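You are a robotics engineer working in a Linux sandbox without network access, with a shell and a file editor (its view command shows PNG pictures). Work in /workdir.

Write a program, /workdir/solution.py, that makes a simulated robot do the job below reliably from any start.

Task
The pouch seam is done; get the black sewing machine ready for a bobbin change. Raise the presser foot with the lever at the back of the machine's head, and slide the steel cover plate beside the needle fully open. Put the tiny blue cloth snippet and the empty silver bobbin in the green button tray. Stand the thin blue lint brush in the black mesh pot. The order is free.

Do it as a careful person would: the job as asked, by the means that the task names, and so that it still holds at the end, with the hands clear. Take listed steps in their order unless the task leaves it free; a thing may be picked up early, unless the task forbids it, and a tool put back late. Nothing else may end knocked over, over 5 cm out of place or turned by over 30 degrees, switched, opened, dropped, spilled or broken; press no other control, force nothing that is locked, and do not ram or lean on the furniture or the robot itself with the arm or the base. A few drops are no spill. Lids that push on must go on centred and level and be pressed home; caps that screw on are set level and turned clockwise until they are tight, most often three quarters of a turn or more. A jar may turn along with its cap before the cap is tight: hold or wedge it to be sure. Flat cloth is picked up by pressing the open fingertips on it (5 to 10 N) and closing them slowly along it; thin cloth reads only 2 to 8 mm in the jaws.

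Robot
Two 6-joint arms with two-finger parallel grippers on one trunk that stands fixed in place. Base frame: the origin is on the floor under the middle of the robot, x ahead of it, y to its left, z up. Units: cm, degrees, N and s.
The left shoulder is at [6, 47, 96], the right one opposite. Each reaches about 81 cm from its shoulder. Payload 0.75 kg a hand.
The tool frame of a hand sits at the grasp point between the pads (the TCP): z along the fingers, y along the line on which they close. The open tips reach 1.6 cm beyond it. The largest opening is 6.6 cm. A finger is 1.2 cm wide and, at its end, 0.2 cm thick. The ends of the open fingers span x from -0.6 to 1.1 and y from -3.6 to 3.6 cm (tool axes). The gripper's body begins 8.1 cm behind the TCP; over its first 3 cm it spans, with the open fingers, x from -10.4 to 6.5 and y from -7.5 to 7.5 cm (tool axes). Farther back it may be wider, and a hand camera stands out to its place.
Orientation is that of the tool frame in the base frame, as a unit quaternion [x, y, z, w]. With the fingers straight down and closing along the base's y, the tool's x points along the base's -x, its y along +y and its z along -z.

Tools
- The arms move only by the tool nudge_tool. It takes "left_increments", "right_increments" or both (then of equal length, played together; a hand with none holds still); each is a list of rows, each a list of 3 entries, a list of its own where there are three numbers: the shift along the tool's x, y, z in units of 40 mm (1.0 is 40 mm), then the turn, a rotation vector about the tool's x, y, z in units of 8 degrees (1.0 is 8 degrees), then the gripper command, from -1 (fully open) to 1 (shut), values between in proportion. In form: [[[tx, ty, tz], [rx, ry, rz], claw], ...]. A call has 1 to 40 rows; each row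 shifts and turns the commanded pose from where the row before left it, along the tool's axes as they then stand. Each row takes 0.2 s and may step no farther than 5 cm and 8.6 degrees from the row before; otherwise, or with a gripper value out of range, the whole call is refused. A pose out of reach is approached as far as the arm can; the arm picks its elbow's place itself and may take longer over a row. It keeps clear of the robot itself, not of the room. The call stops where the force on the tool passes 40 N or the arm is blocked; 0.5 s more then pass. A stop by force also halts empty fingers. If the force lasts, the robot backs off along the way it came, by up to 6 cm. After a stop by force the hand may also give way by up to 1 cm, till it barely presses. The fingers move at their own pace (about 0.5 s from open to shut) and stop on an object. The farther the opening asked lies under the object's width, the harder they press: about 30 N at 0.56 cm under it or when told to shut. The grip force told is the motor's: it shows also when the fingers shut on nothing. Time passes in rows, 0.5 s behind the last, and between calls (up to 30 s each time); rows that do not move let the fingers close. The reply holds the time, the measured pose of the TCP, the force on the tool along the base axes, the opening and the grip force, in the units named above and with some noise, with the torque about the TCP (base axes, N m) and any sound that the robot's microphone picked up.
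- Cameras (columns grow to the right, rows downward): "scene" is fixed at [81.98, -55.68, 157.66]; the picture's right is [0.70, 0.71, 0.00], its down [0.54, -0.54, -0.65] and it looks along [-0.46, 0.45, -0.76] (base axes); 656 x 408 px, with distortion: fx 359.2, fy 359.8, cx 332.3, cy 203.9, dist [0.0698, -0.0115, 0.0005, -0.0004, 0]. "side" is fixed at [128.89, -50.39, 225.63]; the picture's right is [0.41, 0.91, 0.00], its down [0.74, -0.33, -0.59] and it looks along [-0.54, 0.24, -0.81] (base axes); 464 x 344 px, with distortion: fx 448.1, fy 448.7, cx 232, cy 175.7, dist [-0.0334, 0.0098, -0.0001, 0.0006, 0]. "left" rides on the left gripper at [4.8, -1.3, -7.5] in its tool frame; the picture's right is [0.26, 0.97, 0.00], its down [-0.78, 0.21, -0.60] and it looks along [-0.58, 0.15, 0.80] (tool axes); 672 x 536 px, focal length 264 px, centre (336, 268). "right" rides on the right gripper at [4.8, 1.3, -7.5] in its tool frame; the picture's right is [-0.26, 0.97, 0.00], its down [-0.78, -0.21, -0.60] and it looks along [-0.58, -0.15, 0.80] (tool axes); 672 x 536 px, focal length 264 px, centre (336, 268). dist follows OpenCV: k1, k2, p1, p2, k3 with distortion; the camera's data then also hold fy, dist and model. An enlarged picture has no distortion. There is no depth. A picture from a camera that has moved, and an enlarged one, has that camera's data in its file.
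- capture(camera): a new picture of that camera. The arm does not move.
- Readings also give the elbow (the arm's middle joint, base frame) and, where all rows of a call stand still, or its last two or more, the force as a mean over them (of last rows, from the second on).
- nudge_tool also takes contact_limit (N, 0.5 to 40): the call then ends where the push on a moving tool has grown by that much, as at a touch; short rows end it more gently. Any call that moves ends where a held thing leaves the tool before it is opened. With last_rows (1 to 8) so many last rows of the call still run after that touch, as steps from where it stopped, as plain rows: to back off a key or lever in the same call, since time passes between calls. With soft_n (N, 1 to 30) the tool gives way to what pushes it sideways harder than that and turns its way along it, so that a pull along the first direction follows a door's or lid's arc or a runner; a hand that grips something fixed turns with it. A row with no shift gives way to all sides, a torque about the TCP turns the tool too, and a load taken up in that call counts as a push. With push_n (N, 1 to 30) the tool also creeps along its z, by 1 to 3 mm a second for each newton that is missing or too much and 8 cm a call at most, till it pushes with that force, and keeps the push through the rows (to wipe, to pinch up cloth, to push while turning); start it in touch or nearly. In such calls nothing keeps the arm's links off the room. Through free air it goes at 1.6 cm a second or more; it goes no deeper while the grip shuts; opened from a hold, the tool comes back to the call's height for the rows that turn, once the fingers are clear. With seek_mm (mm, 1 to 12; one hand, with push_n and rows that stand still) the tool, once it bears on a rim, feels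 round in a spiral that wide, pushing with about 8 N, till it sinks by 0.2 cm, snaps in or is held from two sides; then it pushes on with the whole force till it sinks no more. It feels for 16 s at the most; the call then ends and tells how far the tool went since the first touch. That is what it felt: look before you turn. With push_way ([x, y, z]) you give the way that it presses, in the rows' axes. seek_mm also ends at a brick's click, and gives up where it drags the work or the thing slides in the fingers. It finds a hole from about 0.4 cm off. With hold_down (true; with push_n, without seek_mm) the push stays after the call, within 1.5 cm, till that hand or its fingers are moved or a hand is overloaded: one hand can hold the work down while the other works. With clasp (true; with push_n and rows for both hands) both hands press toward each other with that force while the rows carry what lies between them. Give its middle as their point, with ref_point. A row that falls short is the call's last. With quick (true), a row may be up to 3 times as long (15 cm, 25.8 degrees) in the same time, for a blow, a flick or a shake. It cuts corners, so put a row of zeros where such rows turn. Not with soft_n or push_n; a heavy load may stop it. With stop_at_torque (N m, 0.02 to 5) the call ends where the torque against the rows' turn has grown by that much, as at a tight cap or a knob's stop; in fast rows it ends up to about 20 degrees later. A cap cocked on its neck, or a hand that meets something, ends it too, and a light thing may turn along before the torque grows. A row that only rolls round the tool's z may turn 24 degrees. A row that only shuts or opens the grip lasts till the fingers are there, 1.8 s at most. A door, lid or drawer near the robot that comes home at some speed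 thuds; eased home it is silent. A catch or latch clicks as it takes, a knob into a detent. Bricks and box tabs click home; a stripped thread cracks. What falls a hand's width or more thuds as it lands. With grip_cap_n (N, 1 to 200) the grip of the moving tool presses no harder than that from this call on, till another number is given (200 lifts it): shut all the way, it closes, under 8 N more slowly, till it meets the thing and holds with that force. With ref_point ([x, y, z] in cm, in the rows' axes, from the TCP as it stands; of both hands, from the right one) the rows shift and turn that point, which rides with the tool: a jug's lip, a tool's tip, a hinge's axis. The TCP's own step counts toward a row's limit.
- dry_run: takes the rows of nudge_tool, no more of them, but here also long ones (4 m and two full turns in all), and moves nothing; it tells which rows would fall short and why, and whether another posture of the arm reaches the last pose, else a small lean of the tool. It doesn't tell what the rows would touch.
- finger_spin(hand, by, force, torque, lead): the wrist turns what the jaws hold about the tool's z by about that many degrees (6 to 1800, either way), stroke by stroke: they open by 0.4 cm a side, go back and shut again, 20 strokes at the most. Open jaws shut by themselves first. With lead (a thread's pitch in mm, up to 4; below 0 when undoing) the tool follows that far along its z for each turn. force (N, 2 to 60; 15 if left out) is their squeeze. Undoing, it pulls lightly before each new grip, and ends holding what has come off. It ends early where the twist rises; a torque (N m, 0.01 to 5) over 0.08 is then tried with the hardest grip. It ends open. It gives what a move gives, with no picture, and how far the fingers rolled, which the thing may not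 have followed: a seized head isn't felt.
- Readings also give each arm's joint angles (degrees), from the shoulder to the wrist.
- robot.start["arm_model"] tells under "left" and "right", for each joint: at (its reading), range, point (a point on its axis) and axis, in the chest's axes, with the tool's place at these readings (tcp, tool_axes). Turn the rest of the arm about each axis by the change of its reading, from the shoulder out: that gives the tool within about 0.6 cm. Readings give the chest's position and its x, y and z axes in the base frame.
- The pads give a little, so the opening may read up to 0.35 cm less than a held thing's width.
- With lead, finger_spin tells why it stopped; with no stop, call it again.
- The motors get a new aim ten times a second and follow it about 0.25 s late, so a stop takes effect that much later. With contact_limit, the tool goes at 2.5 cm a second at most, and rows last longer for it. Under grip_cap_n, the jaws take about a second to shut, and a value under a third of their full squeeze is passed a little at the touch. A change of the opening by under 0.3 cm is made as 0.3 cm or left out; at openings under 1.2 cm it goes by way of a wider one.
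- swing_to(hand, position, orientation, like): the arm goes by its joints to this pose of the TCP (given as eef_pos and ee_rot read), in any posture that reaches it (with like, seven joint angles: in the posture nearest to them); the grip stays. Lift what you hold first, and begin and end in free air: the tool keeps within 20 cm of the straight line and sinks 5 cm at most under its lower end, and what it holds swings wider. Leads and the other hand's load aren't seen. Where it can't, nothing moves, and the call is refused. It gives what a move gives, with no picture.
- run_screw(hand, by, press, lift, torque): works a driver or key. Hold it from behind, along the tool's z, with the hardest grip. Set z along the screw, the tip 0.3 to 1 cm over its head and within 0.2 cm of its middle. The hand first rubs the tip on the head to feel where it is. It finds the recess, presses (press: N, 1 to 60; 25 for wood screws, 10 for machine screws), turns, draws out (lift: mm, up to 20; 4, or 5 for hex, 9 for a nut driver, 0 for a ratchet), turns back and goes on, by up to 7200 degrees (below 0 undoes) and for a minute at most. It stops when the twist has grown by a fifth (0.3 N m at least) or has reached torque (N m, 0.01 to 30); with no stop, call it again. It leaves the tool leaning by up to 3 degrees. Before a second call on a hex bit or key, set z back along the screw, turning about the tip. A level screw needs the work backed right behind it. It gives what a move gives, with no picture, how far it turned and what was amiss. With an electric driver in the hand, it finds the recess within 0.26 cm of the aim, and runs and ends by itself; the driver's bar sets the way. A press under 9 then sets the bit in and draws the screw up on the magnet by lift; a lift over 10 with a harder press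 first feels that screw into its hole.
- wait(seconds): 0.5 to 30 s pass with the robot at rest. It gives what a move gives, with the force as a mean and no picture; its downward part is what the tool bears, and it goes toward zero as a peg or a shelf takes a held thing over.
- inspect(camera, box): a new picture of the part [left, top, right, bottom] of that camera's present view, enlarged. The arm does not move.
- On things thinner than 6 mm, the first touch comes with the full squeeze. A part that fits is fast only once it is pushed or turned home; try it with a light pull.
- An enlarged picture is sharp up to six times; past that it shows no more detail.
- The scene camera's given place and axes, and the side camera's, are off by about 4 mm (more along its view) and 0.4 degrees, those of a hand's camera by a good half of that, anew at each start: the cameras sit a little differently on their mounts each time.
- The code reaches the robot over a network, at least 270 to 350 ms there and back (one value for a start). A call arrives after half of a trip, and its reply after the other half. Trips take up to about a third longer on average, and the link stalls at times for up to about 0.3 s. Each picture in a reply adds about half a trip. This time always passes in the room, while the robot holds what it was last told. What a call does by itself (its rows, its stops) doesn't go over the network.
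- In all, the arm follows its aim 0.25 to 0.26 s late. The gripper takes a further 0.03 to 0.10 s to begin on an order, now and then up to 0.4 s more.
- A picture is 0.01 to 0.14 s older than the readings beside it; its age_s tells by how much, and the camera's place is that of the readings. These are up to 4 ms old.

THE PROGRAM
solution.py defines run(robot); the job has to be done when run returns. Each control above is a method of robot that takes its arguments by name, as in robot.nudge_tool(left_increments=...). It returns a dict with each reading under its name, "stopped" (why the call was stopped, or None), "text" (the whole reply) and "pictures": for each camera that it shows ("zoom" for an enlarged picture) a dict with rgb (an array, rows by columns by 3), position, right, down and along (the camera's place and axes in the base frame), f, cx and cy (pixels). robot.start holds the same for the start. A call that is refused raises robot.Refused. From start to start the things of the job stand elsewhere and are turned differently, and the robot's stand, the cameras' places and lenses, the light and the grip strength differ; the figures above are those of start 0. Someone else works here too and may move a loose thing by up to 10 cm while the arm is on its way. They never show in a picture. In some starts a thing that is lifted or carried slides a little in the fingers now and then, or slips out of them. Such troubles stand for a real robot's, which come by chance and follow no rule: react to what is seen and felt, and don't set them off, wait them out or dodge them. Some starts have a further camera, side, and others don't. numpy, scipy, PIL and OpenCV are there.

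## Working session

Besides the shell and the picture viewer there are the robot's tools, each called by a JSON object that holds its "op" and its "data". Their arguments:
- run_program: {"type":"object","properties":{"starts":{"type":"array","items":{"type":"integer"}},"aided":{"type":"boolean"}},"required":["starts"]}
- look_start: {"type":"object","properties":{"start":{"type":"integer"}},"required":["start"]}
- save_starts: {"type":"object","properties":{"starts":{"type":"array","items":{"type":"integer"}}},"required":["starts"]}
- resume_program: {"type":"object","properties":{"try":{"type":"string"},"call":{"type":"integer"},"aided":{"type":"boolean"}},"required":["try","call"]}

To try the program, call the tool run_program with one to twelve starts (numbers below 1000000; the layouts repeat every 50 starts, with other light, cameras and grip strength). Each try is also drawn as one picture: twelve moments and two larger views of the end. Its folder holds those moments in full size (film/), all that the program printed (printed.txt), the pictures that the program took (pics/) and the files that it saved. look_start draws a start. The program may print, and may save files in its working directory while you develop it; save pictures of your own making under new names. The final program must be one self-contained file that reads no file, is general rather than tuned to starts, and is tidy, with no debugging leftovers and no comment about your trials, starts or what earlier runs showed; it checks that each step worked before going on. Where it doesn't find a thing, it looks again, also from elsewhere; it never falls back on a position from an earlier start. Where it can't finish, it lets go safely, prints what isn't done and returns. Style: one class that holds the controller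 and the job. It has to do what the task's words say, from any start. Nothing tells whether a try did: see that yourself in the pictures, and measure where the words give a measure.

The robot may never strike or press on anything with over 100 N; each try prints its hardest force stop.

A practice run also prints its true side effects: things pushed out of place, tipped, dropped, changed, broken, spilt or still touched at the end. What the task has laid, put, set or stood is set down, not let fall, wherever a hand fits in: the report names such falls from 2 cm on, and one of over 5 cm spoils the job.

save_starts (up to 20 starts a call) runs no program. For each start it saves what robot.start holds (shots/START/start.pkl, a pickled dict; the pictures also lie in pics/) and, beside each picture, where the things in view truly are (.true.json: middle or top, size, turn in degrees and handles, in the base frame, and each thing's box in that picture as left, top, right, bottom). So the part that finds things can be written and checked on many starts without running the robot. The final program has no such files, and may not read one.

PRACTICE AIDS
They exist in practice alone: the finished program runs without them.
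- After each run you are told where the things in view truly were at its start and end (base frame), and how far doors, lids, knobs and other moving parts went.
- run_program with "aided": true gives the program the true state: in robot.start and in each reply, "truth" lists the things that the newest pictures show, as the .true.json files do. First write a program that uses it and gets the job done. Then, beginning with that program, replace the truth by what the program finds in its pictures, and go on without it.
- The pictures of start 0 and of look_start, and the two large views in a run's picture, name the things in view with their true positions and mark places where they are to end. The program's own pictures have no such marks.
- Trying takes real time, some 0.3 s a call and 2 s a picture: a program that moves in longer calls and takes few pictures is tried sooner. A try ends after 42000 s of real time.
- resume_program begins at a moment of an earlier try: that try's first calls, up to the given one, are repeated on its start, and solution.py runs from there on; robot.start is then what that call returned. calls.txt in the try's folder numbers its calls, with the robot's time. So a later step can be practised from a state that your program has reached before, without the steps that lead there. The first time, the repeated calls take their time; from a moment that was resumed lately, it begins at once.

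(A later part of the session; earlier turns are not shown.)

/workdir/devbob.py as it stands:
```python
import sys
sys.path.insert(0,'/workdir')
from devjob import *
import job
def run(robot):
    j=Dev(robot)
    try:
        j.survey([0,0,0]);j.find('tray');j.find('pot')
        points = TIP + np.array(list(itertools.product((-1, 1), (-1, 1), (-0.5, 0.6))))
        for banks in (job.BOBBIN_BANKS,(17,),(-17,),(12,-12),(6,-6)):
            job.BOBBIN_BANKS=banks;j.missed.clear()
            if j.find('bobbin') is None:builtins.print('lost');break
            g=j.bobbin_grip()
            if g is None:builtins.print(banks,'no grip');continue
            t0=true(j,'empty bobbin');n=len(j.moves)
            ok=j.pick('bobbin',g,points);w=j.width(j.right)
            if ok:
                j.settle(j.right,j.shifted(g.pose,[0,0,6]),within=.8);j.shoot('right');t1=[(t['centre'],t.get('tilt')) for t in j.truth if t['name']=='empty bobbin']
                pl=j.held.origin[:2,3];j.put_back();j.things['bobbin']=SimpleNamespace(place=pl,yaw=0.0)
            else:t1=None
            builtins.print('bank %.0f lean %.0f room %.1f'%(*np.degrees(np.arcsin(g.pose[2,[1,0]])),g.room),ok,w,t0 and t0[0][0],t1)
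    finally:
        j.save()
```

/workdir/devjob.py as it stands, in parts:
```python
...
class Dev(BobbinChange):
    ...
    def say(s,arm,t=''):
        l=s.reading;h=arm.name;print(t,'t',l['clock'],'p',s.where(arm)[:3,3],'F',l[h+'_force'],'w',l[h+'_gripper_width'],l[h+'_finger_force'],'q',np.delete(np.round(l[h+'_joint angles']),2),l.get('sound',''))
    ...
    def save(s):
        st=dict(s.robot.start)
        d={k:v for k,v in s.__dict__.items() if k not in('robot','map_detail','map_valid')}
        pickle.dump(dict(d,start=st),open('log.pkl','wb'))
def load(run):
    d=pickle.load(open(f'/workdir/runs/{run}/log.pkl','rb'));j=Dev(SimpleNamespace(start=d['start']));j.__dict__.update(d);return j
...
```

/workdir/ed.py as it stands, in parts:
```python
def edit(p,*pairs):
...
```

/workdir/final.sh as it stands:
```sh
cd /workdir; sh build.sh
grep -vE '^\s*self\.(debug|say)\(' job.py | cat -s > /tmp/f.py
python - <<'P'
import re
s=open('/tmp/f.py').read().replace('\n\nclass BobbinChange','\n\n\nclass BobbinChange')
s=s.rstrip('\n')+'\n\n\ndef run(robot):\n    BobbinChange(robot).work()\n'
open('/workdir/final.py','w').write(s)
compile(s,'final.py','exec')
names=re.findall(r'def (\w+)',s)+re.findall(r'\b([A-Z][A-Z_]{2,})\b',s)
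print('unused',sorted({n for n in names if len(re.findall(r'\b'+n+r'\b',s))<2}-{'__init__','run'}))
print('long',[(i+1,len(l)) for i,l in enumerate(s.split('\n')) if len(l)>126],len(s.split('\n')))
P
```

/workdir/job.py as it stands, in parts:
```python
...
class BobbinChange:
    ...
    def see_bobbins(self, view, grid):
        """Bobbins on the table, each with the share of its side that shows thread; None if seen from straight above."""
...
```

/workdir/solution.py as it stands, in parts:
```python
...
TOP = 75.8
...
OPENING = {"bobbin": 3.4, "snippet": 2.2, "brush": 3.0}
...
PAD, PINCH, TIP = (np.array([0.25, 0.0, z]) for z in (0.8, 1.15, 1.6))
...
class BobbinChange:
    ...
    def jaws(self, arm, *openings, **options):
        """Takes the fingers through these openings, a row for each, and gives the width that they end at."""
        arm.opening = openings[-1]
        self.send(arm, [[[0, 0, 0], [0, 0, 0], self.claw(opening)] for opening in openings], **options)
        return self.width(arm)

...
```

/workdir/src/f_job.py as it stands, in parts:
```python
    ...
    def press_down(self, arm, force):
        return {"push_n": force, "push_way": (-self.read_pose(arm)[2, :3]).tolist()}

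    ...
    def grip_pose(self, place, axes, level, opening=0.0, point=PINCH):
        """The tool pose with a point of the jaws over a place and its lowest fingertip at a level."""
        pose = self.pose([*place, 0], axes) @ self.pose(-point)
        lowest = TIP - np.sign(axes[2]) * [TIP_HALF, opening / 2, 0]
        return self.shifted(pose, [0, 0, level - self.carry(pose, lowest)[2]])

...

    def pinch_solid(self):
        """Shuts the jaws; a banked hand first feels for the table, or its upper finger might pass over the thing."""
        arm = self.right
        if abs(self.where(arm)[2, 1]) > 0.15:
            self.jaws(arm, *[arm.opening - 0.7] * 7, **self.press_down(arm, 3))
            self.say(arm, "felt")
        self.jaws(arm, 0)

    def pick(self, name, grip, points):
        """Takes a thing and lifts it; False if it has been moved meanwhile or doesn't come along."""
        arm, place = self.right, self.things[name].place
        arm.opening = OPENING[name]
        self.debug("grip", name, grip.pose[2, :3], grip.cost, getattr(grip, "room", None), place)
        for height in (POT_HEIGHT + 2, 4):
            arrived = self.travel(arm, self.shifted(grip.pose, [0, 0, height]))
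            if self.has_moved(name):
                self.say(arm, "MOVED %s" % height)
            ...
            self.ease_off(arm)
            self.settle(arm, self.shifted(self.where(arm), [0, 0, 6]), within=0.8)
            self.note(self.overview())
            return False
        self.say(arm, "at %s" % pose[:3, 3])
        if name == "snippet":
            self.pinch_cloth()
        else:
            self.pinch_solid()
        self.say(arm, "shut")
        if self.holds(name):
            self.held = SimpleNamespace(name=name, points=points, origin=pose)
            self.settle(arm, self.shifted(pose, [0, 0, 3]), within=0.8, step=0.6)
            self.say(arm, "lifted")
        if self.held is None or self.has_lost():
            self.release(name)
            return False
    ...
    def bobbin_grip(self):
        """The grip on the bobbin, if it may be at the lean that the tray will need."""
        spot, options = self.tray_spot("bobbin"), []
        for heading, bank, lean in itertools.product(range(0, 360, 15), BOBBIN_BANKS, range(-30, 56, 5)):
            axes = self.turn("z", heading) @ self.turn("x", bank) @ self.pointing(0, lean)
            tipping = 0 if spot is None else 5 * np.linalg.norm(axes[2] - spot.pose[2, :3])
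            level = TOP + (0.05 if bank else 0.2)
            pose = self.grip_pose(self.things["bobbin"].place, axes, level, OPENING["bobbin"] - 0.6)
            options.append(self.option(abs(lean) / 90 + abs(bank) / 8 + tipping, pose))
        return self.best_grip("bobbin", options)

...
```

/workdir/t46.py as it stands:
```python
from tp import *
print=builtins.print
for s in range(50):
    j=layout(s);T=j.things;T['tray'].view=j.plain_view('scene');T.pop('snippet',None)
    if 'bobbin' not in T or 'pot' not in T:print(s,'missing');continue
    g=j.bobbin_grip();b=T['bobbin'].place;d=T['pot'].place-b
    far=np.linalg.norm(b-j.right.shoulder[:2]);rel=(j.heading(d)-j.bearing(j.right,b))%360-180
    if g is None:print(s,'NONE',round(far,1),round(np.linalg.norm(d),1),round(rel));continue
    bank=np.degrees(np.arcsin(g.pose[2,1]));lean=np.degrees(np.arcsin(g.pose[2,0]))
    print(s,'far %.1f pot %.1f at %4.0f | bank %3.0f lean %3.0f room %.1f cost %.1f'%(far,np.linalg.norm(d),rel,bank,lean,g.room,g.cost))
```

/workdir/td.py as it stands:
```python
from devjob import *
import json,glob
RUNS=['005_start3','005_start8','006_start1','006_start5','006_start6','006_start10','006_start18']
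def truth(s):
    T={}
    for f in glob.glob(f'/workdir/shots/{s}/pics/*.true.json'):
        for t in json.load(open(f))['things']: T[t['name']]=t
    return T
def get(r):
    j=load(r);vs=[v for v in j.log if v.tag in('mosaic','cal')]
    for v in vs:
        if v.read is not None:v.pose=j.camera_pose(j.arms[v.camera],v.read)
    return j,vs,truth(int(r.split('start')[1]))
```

{"op": "run_program", "data": {"starts": [432,82,74], "aided": true}}

```text
start 432: the program ran to its end; ended at 231 s after 104 calls; force stops 0; side effects: none; picture: runs/054_start432/film.png
truly, at the start (base frame, cm): presser foot lever middle [34.9, 20.3, 83.9], turned to -0.0 degrees (shut 0.0, open 80.0); slide plate middle [40.0, 15.6, 75.9], slid to 0.0 (shut 0.0, open 5.2); cloth snippet middle [37.2, -2.9, 76.0], its own corners [[37.8, -3.7, 75.8], [37.5, -1.6, 75.8], [36.7, -1.5, 76.0], [36.8, -4.0, 76.2]], 100% lying open; button tray middle [44.2, 1.0, 77.1], turned 74.0 degrees; empty bobbin middle [59.7, -11.5, 76.4], turned -68.0 degrees; lint brush middle [37.9, -19.6, 76.2], turned 42.0 degrees; pen pot middle [55.0, -20.9, 80.7], turned 20.0 degrees; foot pressure screw middle [38.2, 20.4, 95.6], turned to 0.0 degrees (shut -180.0, open 180.0); thread take-up lever middle [40.0, 18.7, 92.0], slid to -0.0 (shut -3.5, open 1.2); needle bar middle [39.6, 20.1, 86.5], slid to 0.77 (shut -0.3, open 2.9); thread tension dial middle [38.1, 17.8, 86.1], turned to 0.0 degrees (shut -120.0, open 120.0); navy thread spool middle [40.0, 41.8, 96.8], turned 90.0 degrees; presser foot middle [38.4, 20.0, 81.6], slid to -0.0 (shut 0.0, open 1.0); bobbin winder lever middle [36.9, 46.2, 95.4], turned to 0.0 degrees (shut 0.0, open 50.0); winder spindle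 middle [41.2, 45.8, 95.0], turned to 0.0 degrees (shut 0.0, open 360.0); button middle [40.8, -1.0, 76.4], turned -69.0 degrees
truly, at the end (base frame, cm): presser foot lever middle [34.9, 20.3, 83.9], turned to -0.0 degrees (shut 0.0, open 80.0); slide plate middle [40.0, 15.6, 75.9], slid to 0.0 (shut 0.0, open 5.2); cloth snippet middle [37.2, -2.9, 76.0], its own corners [[37.8, -3.7, 75.8], [37.5, -1.6, 75.8], [36.7, -1.5, 76.0], [36.8, -4.0, 76.2]], 100% lying open; button tray middle [44.2, 1.0, 77.1], turned 74.0 degrees; empty bobbin middle [68.8, -15.6, 76.4], turned -23.0 degrees; lint brush middle [37.9, -19.6, 76.2], turned 42.0 degrees; pen pot middle [55.0, -20.9, 80.7], turned 20.0 degrees; table leaf middle [42.9, -15.1, 74.9], turned to -0.0 degrees (shut 0.0, open 119.0); button middle [46.1, -2.9, 76.4], turned 69.0 degrees; button middle [46.7, -0.5, 76.4], turned 106.0 degrees; button middle [43.8, -2.2, 76.4], turned -180.0 degrees; button middle [47.6, 2.3, 76.4], turned 143.0 degrees; button middle [44.4, 0.2, 76.4], turned -143.0 degrees; button middle [45.1, 2.4, 76.4], turned -106.0 degrees; button middle [40.8, -1.0, 76.4], turned -69.0 degrees; button middle [42.1, 1.2, 76.4], turned -32.0 degrees
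truly, parts that move: presser foot lever turns from 0 (shut) to 80 (open) degrees: -0 at the start, -0 to -0 on the way, -0 at the end; slide plate slides from 0 (shut) to 52 (open) mm: 0 at the start, 0 to 0 on the way, 0 at the end; foot pressure screw turns from -180 (shut) to 180 (open) degrees: 0 at the start, 0 to 0 on the way, 0 at the end; thread take-up lever slides from -35 (shut) to 12 (open) mm: -0 at the start, -0 to -0 on the way, -0 at the end; needle bar slides from -3 (shut) to 29 (open) mm: 7.7 at the start, 7.7 to 7.7 on the way, 7.7 at the end; thread tension dial turns from -120 (shut) to 120 (open) degrees: 0 at the start, 0 to 0 on the way, 0 at the end; presser foot slides from 0 (shut) to 10 (open) mm: -0 at the start, -0 to -0 on the way, -0 at the end; bobbin winder lever turns from 0 (shut) to 50 (open) degrees: 0 at the start, 0 to 0 on the way, 0 at the end
bank -6 lean -50 room 0.8 True 1.79 [59.7, -11.5, 76.4] [([60.1, -11.8, 82.8], 5)]
bank 17 lean -47 room 0.8 False 3.0 [60.1, -11.6, 76.4] None
(-17,) no grip
(12, -12) no grip
(6, -6) no grip

start 82: the program ran to its end; ended at 355 s after 205 calls; force stops 0; side effects: none; picture: runs/054_start82/film.png
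truly, at the start (base frame, cm): presser foot lever middle [34.9, 20.3, 83.9], turned to -0.0 degrees (shut 0.0, open 80.0); slide plate middle [40.0, 15.6, 75.9], slid to 0.0 (shut 0.0, open 5.2); cloth snippet middle [37.2, -2.9, 76.0], its own corners [[37.8, -3.7, 75.8], [37.5, -1.6, 75.8], [36.7, -1.5, 76.0], [36.8, -4.0, 76.2]], 100% lying open; button tray middle [44.2, 1.0, 77.1], turned 74.0 degrees; empty bobbin middle [59.7, -11.5, 76.4], turned -68.0 degrees; lint brush middle [37.9, -19.6, 76.2], turned 42.0 degrees; pen pot middle [55.0, -20.9, 80.7], turned 20.0 degrees; foot pressure screw middle [38.2, 20.4, 95.6], turned to 0.0 degrees (shut -180.0, open 180.0); thread take-up lever middle [40.0, 18.7, 92.0], slid to -0.0 (shut -3.5, open 1.2); thread tension dial middle [38.1, 17.8, 86.1], turned to 0.0 degrees (shut -120.0, open 120.0); needle bar middle [39.6, 20.1, 86.5], slid to 0.77 (shut -0.3, open 2.9); button middle [40.8, -1.0, 76.4], turned -69.0 degrees; button middle [43.8, -2.2, 76.4], turned -180.0 degrees; navy thread spool middle [40.0, 41.8, 96.8], turned 90.0 degrees; button middle [42.1, 1.2, 76.4], turned -32.0 degrees; button middle [46.1, -2.9, 76.4], turned 69.0 degrees
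truly, at the end (base frame, cm): presser foot lever middle [34.9, 20.3, 83.9], turned to -0.0 degrees (shut 0.0, open 80.0); slide plate middle [40.0, 15.6, 75.9], slid to 0.0 (shut 0.0, open 5.2); cloth snippet middle [37.2, -2.9, 76.0], its own corners [[37.8, -3.7, 75.8], [37.5, -1.6, 75.8], [36.7, -1.5, 76.0], [36.8, -4.0, 76.2]], 100% lying open; button tray middle [44.2, 1.0, 77.1], turned 74.0 degrees; empty bobbin middle [58.9, -10.2, 76.4], turned -73.0 degrees; lint brush middle [37.9, -19.6, 76.2], turned 42.0 degrees; pen pot middle [55.0, -20.9, 80.7], turned 20.0 degrees; button middle [46.1, -2.9, 76.4], turned 69.0 degrees; button middle [46.7, -0.5, 76.4], turned 106.0 degrees; button middle [47.6, 2.3, 76.4], turned 143.0 degrees; button middle [43.8, -2.2, 76.4], turned -180.0 degrees; table leaf middle [42.9, -15.1, 74.9], turned to -0.0 degrees (shut 0.0, open 119.0); button middle [44.4, 0.2, 76.4], turned -143.0 degrees; button middle [45.1, 2.4, 76.4], turned -106.0 degrees; button middle [40.8, -1.0, 76.4], turned -69.0 degrees; button middle [42.1, 1.2, 76.4], turned -32.0 degrees
truly, parts that move: presser foot lever turns from 0 (shut) to 80 (open) degrees: -0 at the start, -0 to -0 on the way, -0 at the end; slide plate slides from 0 (shut) to 52 (open) mm: 0 at the start, 0 to 0 on the way, 0 at the end; foot pressure screw turns from -180 (shut) to 180 (open) degrees: 0 at the start, 0 to 0 on the way, 0 at the end; thread take-up lever slides from -35 (shut) to 12 (open) mm: -0 at the start, -0 to -0 on the way, -0 at the end; thread tension dial turns from -120 (shut) to 120 (open) degrees: 0 at the start, 0 to 0 on the way, 0 at the end; needle bar slides from -3 (shut) to 29 (open) mm: 7.7 at the start, 7.7 to 7.7 on the way, 7.7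 at the end; table leaf turns from 0 (shut) to 119 (open) degrees: -0 at the start, -0 to -0 on the way, -0 at the end; hand crank turns from 0 (shut) to 360 (open) degrees: -0 at the start, -0 to -0 on the way, -0 at the end
bank 12 lean -44 room 1.0 True 1.94 [59.7, -11.5, 76.4] [([59.6, -10.9, 82.2], 6)]
bank 17 lean -43 room 1.0 True 1.87 [59.8, -11.2, 76.4] [([59.7, -10.7, 82.1], 6)]
bank -17 lean -43 room 1.1 True 1.8 [59.8, -10.9, 76.4] [([59.3, -10.7, 82.2], 12)]
bank 12 lean -44 room 1.4 True 1.8 [59.5, -11.1, 76.4] [([59.3, -10.4, 82.1], 5)]
bank 6 lean -55 room 0.8 True 1.8 [59.4, -10.6, 76.4] [([58.8, -10.2, 82.1], 11)]

start 74: the program ran to its end; ended at 274 s after 144 calls; force stops 0; side effects: none; picture: runs/054_start74/film.png
truly, at the start (base frame, cm): presser foot lever middle [34.9, 25.3, 83.9], turned to -0.0 degrees (shut 0.0, open 80.0); slide plate middle [40.0, 20.6, 75.9], slid to 0.0 (shut 0.0, open 5.2); cloth snippet middle [37.2, 2.1, 76.0], its own corners [[37.8, 1.3, 75.8], [37.5, 3.4, 75.8], [36.7, 3.5, 76.0], [36.8, 1.0, 76.2]], 100% lying open; button tray middle [48.8, 7.9, 77.2], turned -13.0 degrees; empty bobbin middle [57.9, -5.7, 76.4], turned 118.0 degrees; lint brush middle [41.0, -10.2, 76.2], turned -150.0 degrees; pen pot middle [56.4, -15.0, 80.7], turned -34.0 degrees; foot pressure screw middle [38.2, 25.4, 95.6], turned to 0.0 degrees (shut -180.0, open 180.0); thread take-up lever middle [40.0, 23.7, 92.0], slid to -0.0 (shut -3.5, open 1.2); needle bar middle [39.6, 25.1, 86.5], slid to 0.77 (shut -0.3, open 2.9); thread tension dial middle [38.1, 22.8, 86.1], turned to 0.0 degrees (shut -120.0, open 120.0); navy thread spool middle [40.0, 46.8, 96.8], turned 90.0 degrees; presser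 foot middle [38.4, 25.0, 81.6], slid to -0.0 (shut 0.0, open 1.0); bobbin winder lever middle [36.9, 51.2, 95.4], turned to 0.0 degrees (shut 0.0, open 50.0); winder spindle middle [41.2, 50.8, 95.0], turned to 0.0 degrees (shut 0.0, open 360.0); pink bobbin middle [29.9, -20.0, 76.4], turned 90.0 degrees
truly, at the end (base frame, cm): presser foot lever middle [34.9, 25.3, 83.9], turned to -0.0 degrees (shut 0.0, open 80.0); slide plate middle [40.0, 20.6, 75.9], slid to 0.0 (shut 0.0, open 5.2); cloth snippet middle [37.2, 2.1, 76.0], its own corners [[37.8, 1.3, 75.8], [37.5, 3.4, 75.8], [36.7, 3.5, 76.0], [36.8, 1.0, 76.2]], 100% lying open; button tray middle [48.8, 7.9, 77.2], turned -13.0 degrees; empty bobbin middle [58.1, -6.4, 76.4], turned 100.0 degrees; lint brush middle [41.0, -10.2, 76.2], turned -150.0 degrees; pen pot middle [48.7, -15.2, 80.7], turned -34.0 degrees; button middle [50.2, 4.6, 76.4], turned 56.0 degrees; button middle [50.2, 7.1, 76.4], turned 167.0 degrees; button middle [47.4, 5.3, 76.4], turned 19.0 degrees; table leaf middle [42.9, -10.1, 74.9], turned to -0.0 degrees (shut 0.0, open 119.0); button middle [52.3, 9.7, 76.5], turned -82.0 degrees; button middle [48.0, 7.6, 76.4], turned 130.0 degrees; button middle [45.0, 5.8, 76.4], turned -18.0 degrees; button middle [48.8, 10.0, 76.4], turned -119.0 degrees; button middle [45.6, 8.1, 76.4], turned 93.0 degrees
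truly, parts that move: presser foot lever turns from 0 (shut) to 80 (open) degrees: -0 at the start, -0 to -0 on the way, -0 at the end; slide plate slides from 0 (shut) to 52 (open) mm: 0 at the start, 0 to 0 on the way, 0 at the end; foot pressure screw turns from -180 (shut) to 180 (open) degrees: 0 at the start, 0 to 0 on the way, 0 at the end; thread take-up lever slides from -35 (shut) to 12 (open) mm: -0 at the start, -0 to -0 on the way, -0 at the end; needle bar slides from -3 (shut) to 29 (open) mm: 7.7 at the start, 7.7 to 7.7 on the way, 7.7 at the end; thread tension dial turns from -120 (shut) to 120 (open) degrees: 0 at the start, 0 to 0 on the way, 0 at the end; presser foot slides from 0 (shut) to 10 (open) mm: -0 at the start, -0 to -0 on the way, -0 at the end; bobbin winder lever turns from 0 (shut) to 50 (open) degrees: 0 at the start, 0 to 0 on the way, 0 at the end
bank 12 lean -49 room 1.0 False 3.41 [57.9, -5.7, 76.4] None
(17,) no grip
bank -17 lean -33 room 0.1 True 1.83 [57.9, -5.7, 76.4] [([58.2, -5.8, 82.2], 9)]
bank -12 lean -29 room 0.9 True 1.8 [58.2, -5.7, 76.4] [([57.9, -5.8, 82.8], 10)]
bank -6 lean -30 room 0.2 True 1.8 [58.1, -6.0, 76.4] [([58.1, -6.0, 82.7], 4)]
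```

```bash
cd /workdir && cp final_v5.py solution.py; for r in $(ls -t runs | head -3); do echo $r; grep -E "^(at |felt|shut|lifted|  STOP)" runs/$r/dbg.txt | sed -E 's/ q \[.*//' | cut -c1-130; done
```

```text
054_start82
at [ 59.15 -13.46  77.86] t 158.5 p [ 59.31 -13.34  78.27] F [16.5, 18.6, 7.8] w 3.36 0.1
felt t 160.8 p [ 59.24 -13.43  78.19] F [-0.4, -0.1, 8.8] w 2.66 0.1
shut t 162.1 p [ 59.22 -13.42  78.15] F [7.7, 9.3, 7.4] w 2.02 33.3
lifted t 165.3 p [ 59.11 -13.55  80.7 ] F [-3.3, -4.7, -7.2] w 1.94 32.7
at [ 59.2  -13.13  77.94] t 202.8 p [ 59.5  -13.    78.41] F [9.9, 9.8, 10.3] w 3.36 0.1
felt t 205.2 p [ 59.4  -13.12  78.31] F [4.2, 4.8, 10.0] w 2.66 0.0
shut t 206.4 p [ 59.35 -13.12  78.23] F [3.6, 3.3, 8.6] w 2.02 33.2
lifted t 209.6 p [ 59.32 -13.03  81.13] F [0.8, 3.1, -7.3] w 1.87 33.0
at [ 59.26 -12.51  77.94] t 248.9 p [ 59.42 -12.24  78.38] F [11.1, 11.2, 8.0] w 3.36 0.1
felt t 251.2 p [ 59.31 -12.31  78.29] F [4.8, 5.6, 9.3] w 2.66 0.9
shut t 252.4 p [ 59.3  -12.36  78.25] F [0.9, 2.4, 10.1] w 1.97 33.2
lifted t 255.9 p [ 59.49 -12.38  81.22] F [-3.1, -4.4, -8.0] w 1.8 33.2
at [ 58.95 -12.96  77.86] t 294.4 p [ 59.14 -12.79  78.3 ] F [-2.7, -2.8, 9.1] w 3.31 0.1
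felt t 296.8 p [ 59.05 -12.95  78.24] F [0.4, 0.7, 9.0] w 2.64 0.1
shut t 298.0 p [ 59.02 -12.99  78.21] F [-6.1, -6.1, 10.8] w 1.99 33.2
lifted t 301.2 p [ 58.89 -12.99  80.56] F [-2.6, -3.6, -8.1] w 1.8 32.8
at [ 58.91 -12.38  77.63] t 339.9 p [ 59.   -12.13  78.01] F [-4.2, 2.3, 13.4] w 3.43 1.6
shut t 341.1 p [ 59.09 -12.37  77.94] F [-8.6, -2.5, 13.8] w 1.8 32.9
lifted t 344.3 p [ 58.85 -12.43  80.69] F [15.6, 13.4, -10.1] w 1.8 33.5
054_start74
at [57.65 -4.95 78.  ] t 177.6 p [57.75 -4.93 78.26] F [-15.8, -16.5, 11.2] w 3.38 0.0
felt t 180.0 p [57.74 -4.88 78.14] F [-5.7, -7.2, 9.3] w 2.64 0.2
shut t 181.2 p [57.76 -4.88 78.13] F [-6.7, -6.7, 8.6] w 1.98 32.8
lifted t 184.3 p [57.6  -5.04 80.84] F [20.0, 23.2, -7.5] w 1.83 33.0
at [57.97 -4.98 77.93] t 221.4 p [58.04 -4.84 78.16] F [-22.2, -20.5, 7.1] w 3.41 0.7
felt t 223.7 p [58.09 -4.86 78.08] F [-13.3, -12.7, 9.2] w 2.7 0.0
shut t 224.9 p [58.17 -4.87 77.98] F [-20.1, -20.0, 9.2] w 1.8 32.7
lifted t 228.2 p [58.02 -5.   80.88] F [-1.5, -1.8, -7.9] w 1.8 32.5
at [58.03 -5.38 77.81] t 259.8 p [58.09 -5.25 77.96] F [17.4, 17.4, 6.7] w 3.38 0.1
shut t 261.0 p [57.91 -5.09 77.9 ] F [10.7, 13.8, 6.4] w 1.83 33.1
lifted t 262.9 p [58.04 -5.79 80.34] F [-3.3, -1.9, -7.8] w 1.8 33.4
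054_start432
at [58.73 -9.92 77.69] t 159.3 p [58.67 -9.93 77.63] F [6.8, 9.6, 5.0] w 3.41 0.2
shut t 160.9 p [58.67 -9.92 77.62] F [-2.7, -0.9, 5.6] w 1.79 32.9
lifted t 163.0 p [ 58.57 -10.06  80.01] F [19.0, 18.8, -9.2] w 1.79 33.1
at [ 59.14 -10.08  77.89] t 198.8 p [ 59.09 -10.04  77.94] F [-16.6, -14.3, 7.9] w 3.39 0.1
felt t 201.2 p [59.32 -9.92 77.82] F [-19.0, -17.5, 11.0] w 2.69 0.0
shut t 202.5 p [ 59.26 -10.01  77.38] F [-14.3, -14.6, 7.6] w 0.0 25.9
```

```bash
cd /workdir && awk '$2>190 && $2<206' runs/054_start432/calls.txt; python - <<'E'
from td import *
print=builtins.print
j=load('054_start432')
for m in j.moves:
    if 194<m[4]['clock']<206:print(m[4]['clock'],len(m[1]),m[2],m[4]['right_eef_pos'],m[4]['right_gripper_width'])
for v in j.log[-14:]:
    if v.camera=='right':
        T=[t['centre'] for t in v.truth or [] if t['name']=='empty bobbin']
        print(v.reading['clock'],T,[b.place for b in j.see_bobbins(v,j.grid)])
E
cat > probe.py <<'E'
def run(robot):
    def show(t,r):print(t,r.get('right_eef_pos'),r.get('right_gripper_width'),[(x['centre'],x.get('tilt')) for x in r.get('truth',[]) if 'empty' in x['name']])
    def look(t):robot.inspect(camera='right',box=[236,130,436,290])
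    show('start',robot.start);look('before')
    for o in (2.3,1.95,1.6,1.2,0):
        show(o,robot.nudge_tool(right_increments=[[[0,0,0],[0,0,0],1-2*o/6.6]]))
        look('')
E
```

```text
82 191.3 s nudge_tool
83 192.7 s nudge_tool
84 193.1 s inspect
85 194.2 s capture
86 196.1 s nudge_tool
87 197.4 s nudge_tool
88 198.8 s nudge_tool
89 201.2 s nudge_tool
90 202.5 s nudge_tool
91 203.7 s nudge_tool
92 205.8 s nudge_tool
196.1 3 {} [59.52, -12.57, 79.23] 3.39
197.4 1 {} [59.49, -12.21, 79.33] 3.39
198.8 2 {} [59.5, -12.32, 77.87] 3.39
201.2 7 {'push_n': 3, 'push_way': [0.7192016428057728, -0.28579859225228627, 0.6332994249579644]} [59.74, -12.21, 77.75] 2.69
202.5 1 {} [59.67, -12.3, 77.31] 0.0
203.7 2 {} [59.7, -12.3, 77.31] 0.0
205.8 1 {'grip_cap_n': 200} [59.75, -11.88, 77.77] 2.94
145.8 [[59.7, -11.5, 76.4]] []
149.3 [[59.7, -11.5, 76.4]] [array([ 59.4, -10.2])]
164.6 [[60.1, -11.8, 82.8]] []
179.8 [[60.1, -11.6, 76.4]] [array([ 59.9, -10.5])]
187.9 [[60.1, -11.6, 76.4]] []
192.7 [[60.1, -11.6, 76.4]] [array([ 59.9, -10.2])]
216.4 [[68.8, -15.6, 76.4]] [array([ 68.6, -14.4])]
221.2 [[68.8, -15.6, 76.4]] [array([ 68.6, -14.4])]
227.1 [[68.8, -15.6, 76.4]] [array([ 68.6, -14.3])]
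230.6 [[68.8, -15.6, 76.4]] [array([ 68.5, -14.3])]
```

```bash
cd /workdir && cp probe.py solution.py
```

```text
(no output)
```

{"op": "resume_program", "data": {"try": "054_start432", "call": 89, "aided": true}}

```text
start 432: the program ran to its end; ended at 212 s after 11 calls; force stops 0; side effects: table leaf is still touched; picture: runs/055_start432/film.png
truly, at the start (base frame, cm): presser foot lever middle [34.9, 20.3, 83.9], turned to -0.0 degrees (shut 0.0, open 80.0); slide plate middle [40.0, 15.6, 75.9], slid to 0.0 (shut 0.0, open 5.2); cloth snippet middle [37.2, -2.9, 76.0], its own corners [[37.8, -3.7, 75.8], [37.5, -1.6, 75.8], [36.7, -1.5, 76.0], [36.8, -4.0, 76.2]], 100% lying open; button tray middle [44.2, 1.0, 77.1], turned 74.0 degrees; empty bobbin middle [59.7, -11.5, 76.4], turned -68.0 degrees; lint brush middle [37.9, -19.6, 76.2], turned 42.0 degrees; pen pot middle [55.0, -20.9, 80.7], turned 20.0 degrees; foot pressure screw middle [38.2, 20.4, 95.6], turned to 0.0 degrees (shut -180.0, open 180.0); thread take-up lever middle [40.0, 18.7, 92.0], slid to -0.0 (shut -3.5, open 1.2); needle bar middle [39.6, 20.1, 86.5], slid to 0.77 (shut -0.3, open 2.9); thread tension dial middle [38.1, 17.8, 86.1], turned to 0.0 degrees (shut -120.0, open 120.0); navy thread spool middle [40.0, 41.8, 96.8], turned 90.0 degrees; presser foot middle [38.4, 20.0, 81.6], slid to -0.0 (shut 0.0, open 1.0); bobbin winder lever middle [36.9, 46.2, 95.4], turned to 0.0 degrees (shut 0.0, open 50.0); winder spindle middle [41.2, 45.8, 95.0], turned to 0.0 degrees (shut 0.0, open 360.0); button middle [40.8, -1.0, 76.4], turned -69.0 degrees
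truly, at the end (base frame, cm): presser foot lever middle [34.9, 20.3, 83.9], turned to -0.0 degrees (shut 0.0, open 80.0); slide plate middle [40.0, 15.6, 75.9], slid to 0.0 (shut 0.0, open 5.2); cloth snippet middle [37.2, -2.9, 76.0], its own corners [[37.8, -3.7, 75.8], [37.5, -1.6, 75.8], [36.7, -1.5, 76.0], [36.8, -4.0, 76.2]], 100% lying open; button tray middle [44.2, 1.0, 77.1], turned 74.0 degrees; empty bobbin middle [62.2, -12.1, 76.4], turned -89.0 degrees; lint brush middle [37.9, -19.6, 76.2], turned 42.0 degrees; pen pot middle [55.0, -20.9, 80.7], turned 20.0 degrees; button middle [46.1, -2.9, 76.4], turned 69.0 degrees; button middle [46.7, -0.5, 76.4], turned 106.0 degrees; table leaf middle [42.9, -15.1, 74.9], turned to -0.0 degrees (shut 0.0, open 119.0); button middle [47.6, 2.3, 76.4], turned 143.0 degrees; button middle [43.8, -2.2, 76.4], turned -180.0 degrees; button middle [44.4, 0.2, 76.4], turned -143.0 degrees; button middle [45.1, 2.4, 76.4], turned -106.0 degrees; button middle [40.8, -1.0, 76.4], turned -69.0 degrees; button middle [42.1, 1.2, 76.4], turned -32.0 degrees
truly, parts that move: presser foot lever turns from 0 (shut) to 80 (open) degrees: -0 at the start, -0 to -0 on the way, -0 at the end; slide plate slides from 0 (shut) to 52 (open) mm: 0 at the start, 0 to 0 on the way, 0 at the end; foot pressure screw turns from -180 (shut) to 180 (open) degrees: 0 at the start, 0 to 0 on the way, 0 at the end; thread take-up lever slides from -35 (shut) to 12 (open) mm: -0 at the start, -0 to -0 on the way, -0 at the end; needle bar slides from -3 (shut) to 29 (open) mm: 7.7 at the start, 7.7 to 7.7 on the way, 7.7 at the end; thread tension dial turns from -120 (shut) to 120 (open) degrees: 0 at the start, 0 to 0 on the way,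 0 at the end; presser foot slides from 0 (shut) to 10 (open) mm: -0 at the start, -0 to -0 on the way, -0 at the end; bobbin winder lever turns from 0 (shut) to 50 (open) degrees: 0 at the start, 0 to 0 on the way, 0 at the end
start [59.73, -12.21, 77.75] 2.69 [([60.2, -11.5, 76.4], 0)]
2.3 [59.74, -12.21, 77.7] 2.3 [([60.3, -11.3, 76.4], 0)]
1.95 [59.76, -12.22, 77.66] 2.0 [([60.7, -11.5, 76.4], 0)]
1.6 [59.77, -12.22, 77.61] 1.6 [([61.1, -11.8, 76.4], 0)]
1.2 [59.78, -12.2, 77.53] 1.2 [([61.4, -11.8, 76.4], 0)]
0 [59.71, -12.2, 77.31] 0.0 [([62.2, -12.1, 76.4], 0)]
```

```bash
cd /workdir && cp final_v5.py solution.py; cat > six.py <<'E'
from PIL import Image, ImageDraw
import glob,os,sys
fs=[f for f in sorted(glob.glob(f'runs/{sys.argv[1]}/pics/*_zoom.png'))][-6:]
w,h=400,319
W=Image.new('RGB',(w*3,h*2))
for i,f in enumerate(fs):
    im=Image.open(f).convert('RGB').resize((w,h),Image.LANCZOS); ImageDraw.Draw(im).text((3,3),os.path.basename(f),fill='yellow'); W.paste(im,(w*(i%3),h*(i//3)))
W.save('v/b.png')
E
python six.py $(ls -t runs | head -1)
```

```text
(no output)
```

View /workdir/v/b.png

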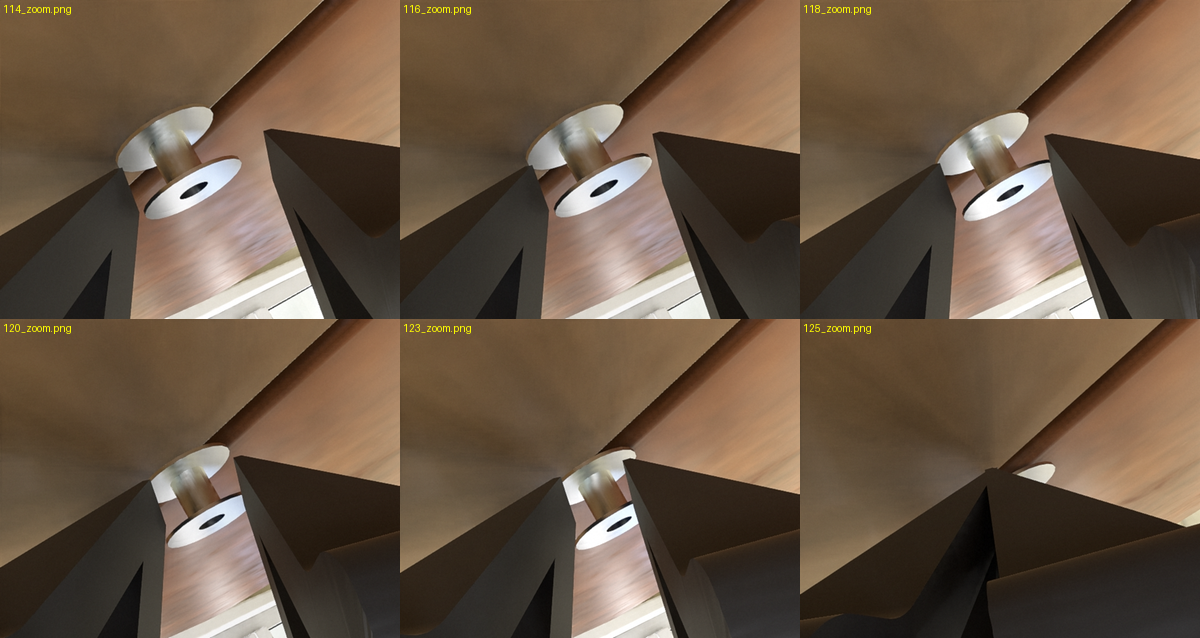

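```bash
cd /workdir && python - <<'E'
from ed import edit
edit('f_job.py',
(('    def pinch_solid(self):','    def pick(self'),'''    def pinch_solid(self, pose):
        """Shuts the jaws; banked ones first feel for the table, then shut in steps so as not to flick the thing away."""
        arm = self.right
        if abs(pose[2, 1]) > 0.05:
            self.jaws(arm, *[arm.opening - 0.7] * 7, **self.press_down(arm, 3))
            self.say(arm, "felt")
            self.jaws(arm, 2.1, 1.75, 1.4)
        self.jaws(arm, 0)

'''),
('self.pinch_solid()','self.pinch_solid(pose)'),
('''        """The grip on the bobbin, if it may be at the lean that the tray will need."""''',
 '''        """The grip on the bobbin, deeper the more it is banked, and if it may be at the lean that the tray will need."""'''),
('''            level = TOP + (0.05 if bank else 0.2)
            pose = self.grip_pose(self.things["bobbin"].place, axes, level, OPENING["bobbin"] - 0.6)''',
'''            level, point = TOP + (0.05 if bank else 0.2), PINCH - [0, 0, abs(bank) / 24]
            pose = self.grip_pose(self.things["bobbin"].place, axes, level, OPENING["bobbin"] - 0.6, point)'''))
E
sh final.sh; python t46.py | grep -v "bank   0"; cp devbob.py solution.py
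```

```text
unused ['CHAIN_APPROX_NONE', 'INTER_NEAREST', 'MORPH_CLOSE', 'MORPH_ELLIPSE', 'MORPH_OPEN', 'RETR_EXTERNAL', 'TM_CCORR_NORMED', 'WARP_INVERSE_MAP']
long [] 1652
24 far 66.3 pot 9.4 at   42 | bank   6 lean -45 room 0.8 cost 5.4
32 far 64.4 pot 10.5 at   30 | bank  12 lean -49 room 1.0 cost 7.1
45 far 65.1 pot 18.0 at   37 | bank   6 lean -25 room 1.1 cost 3.6
```

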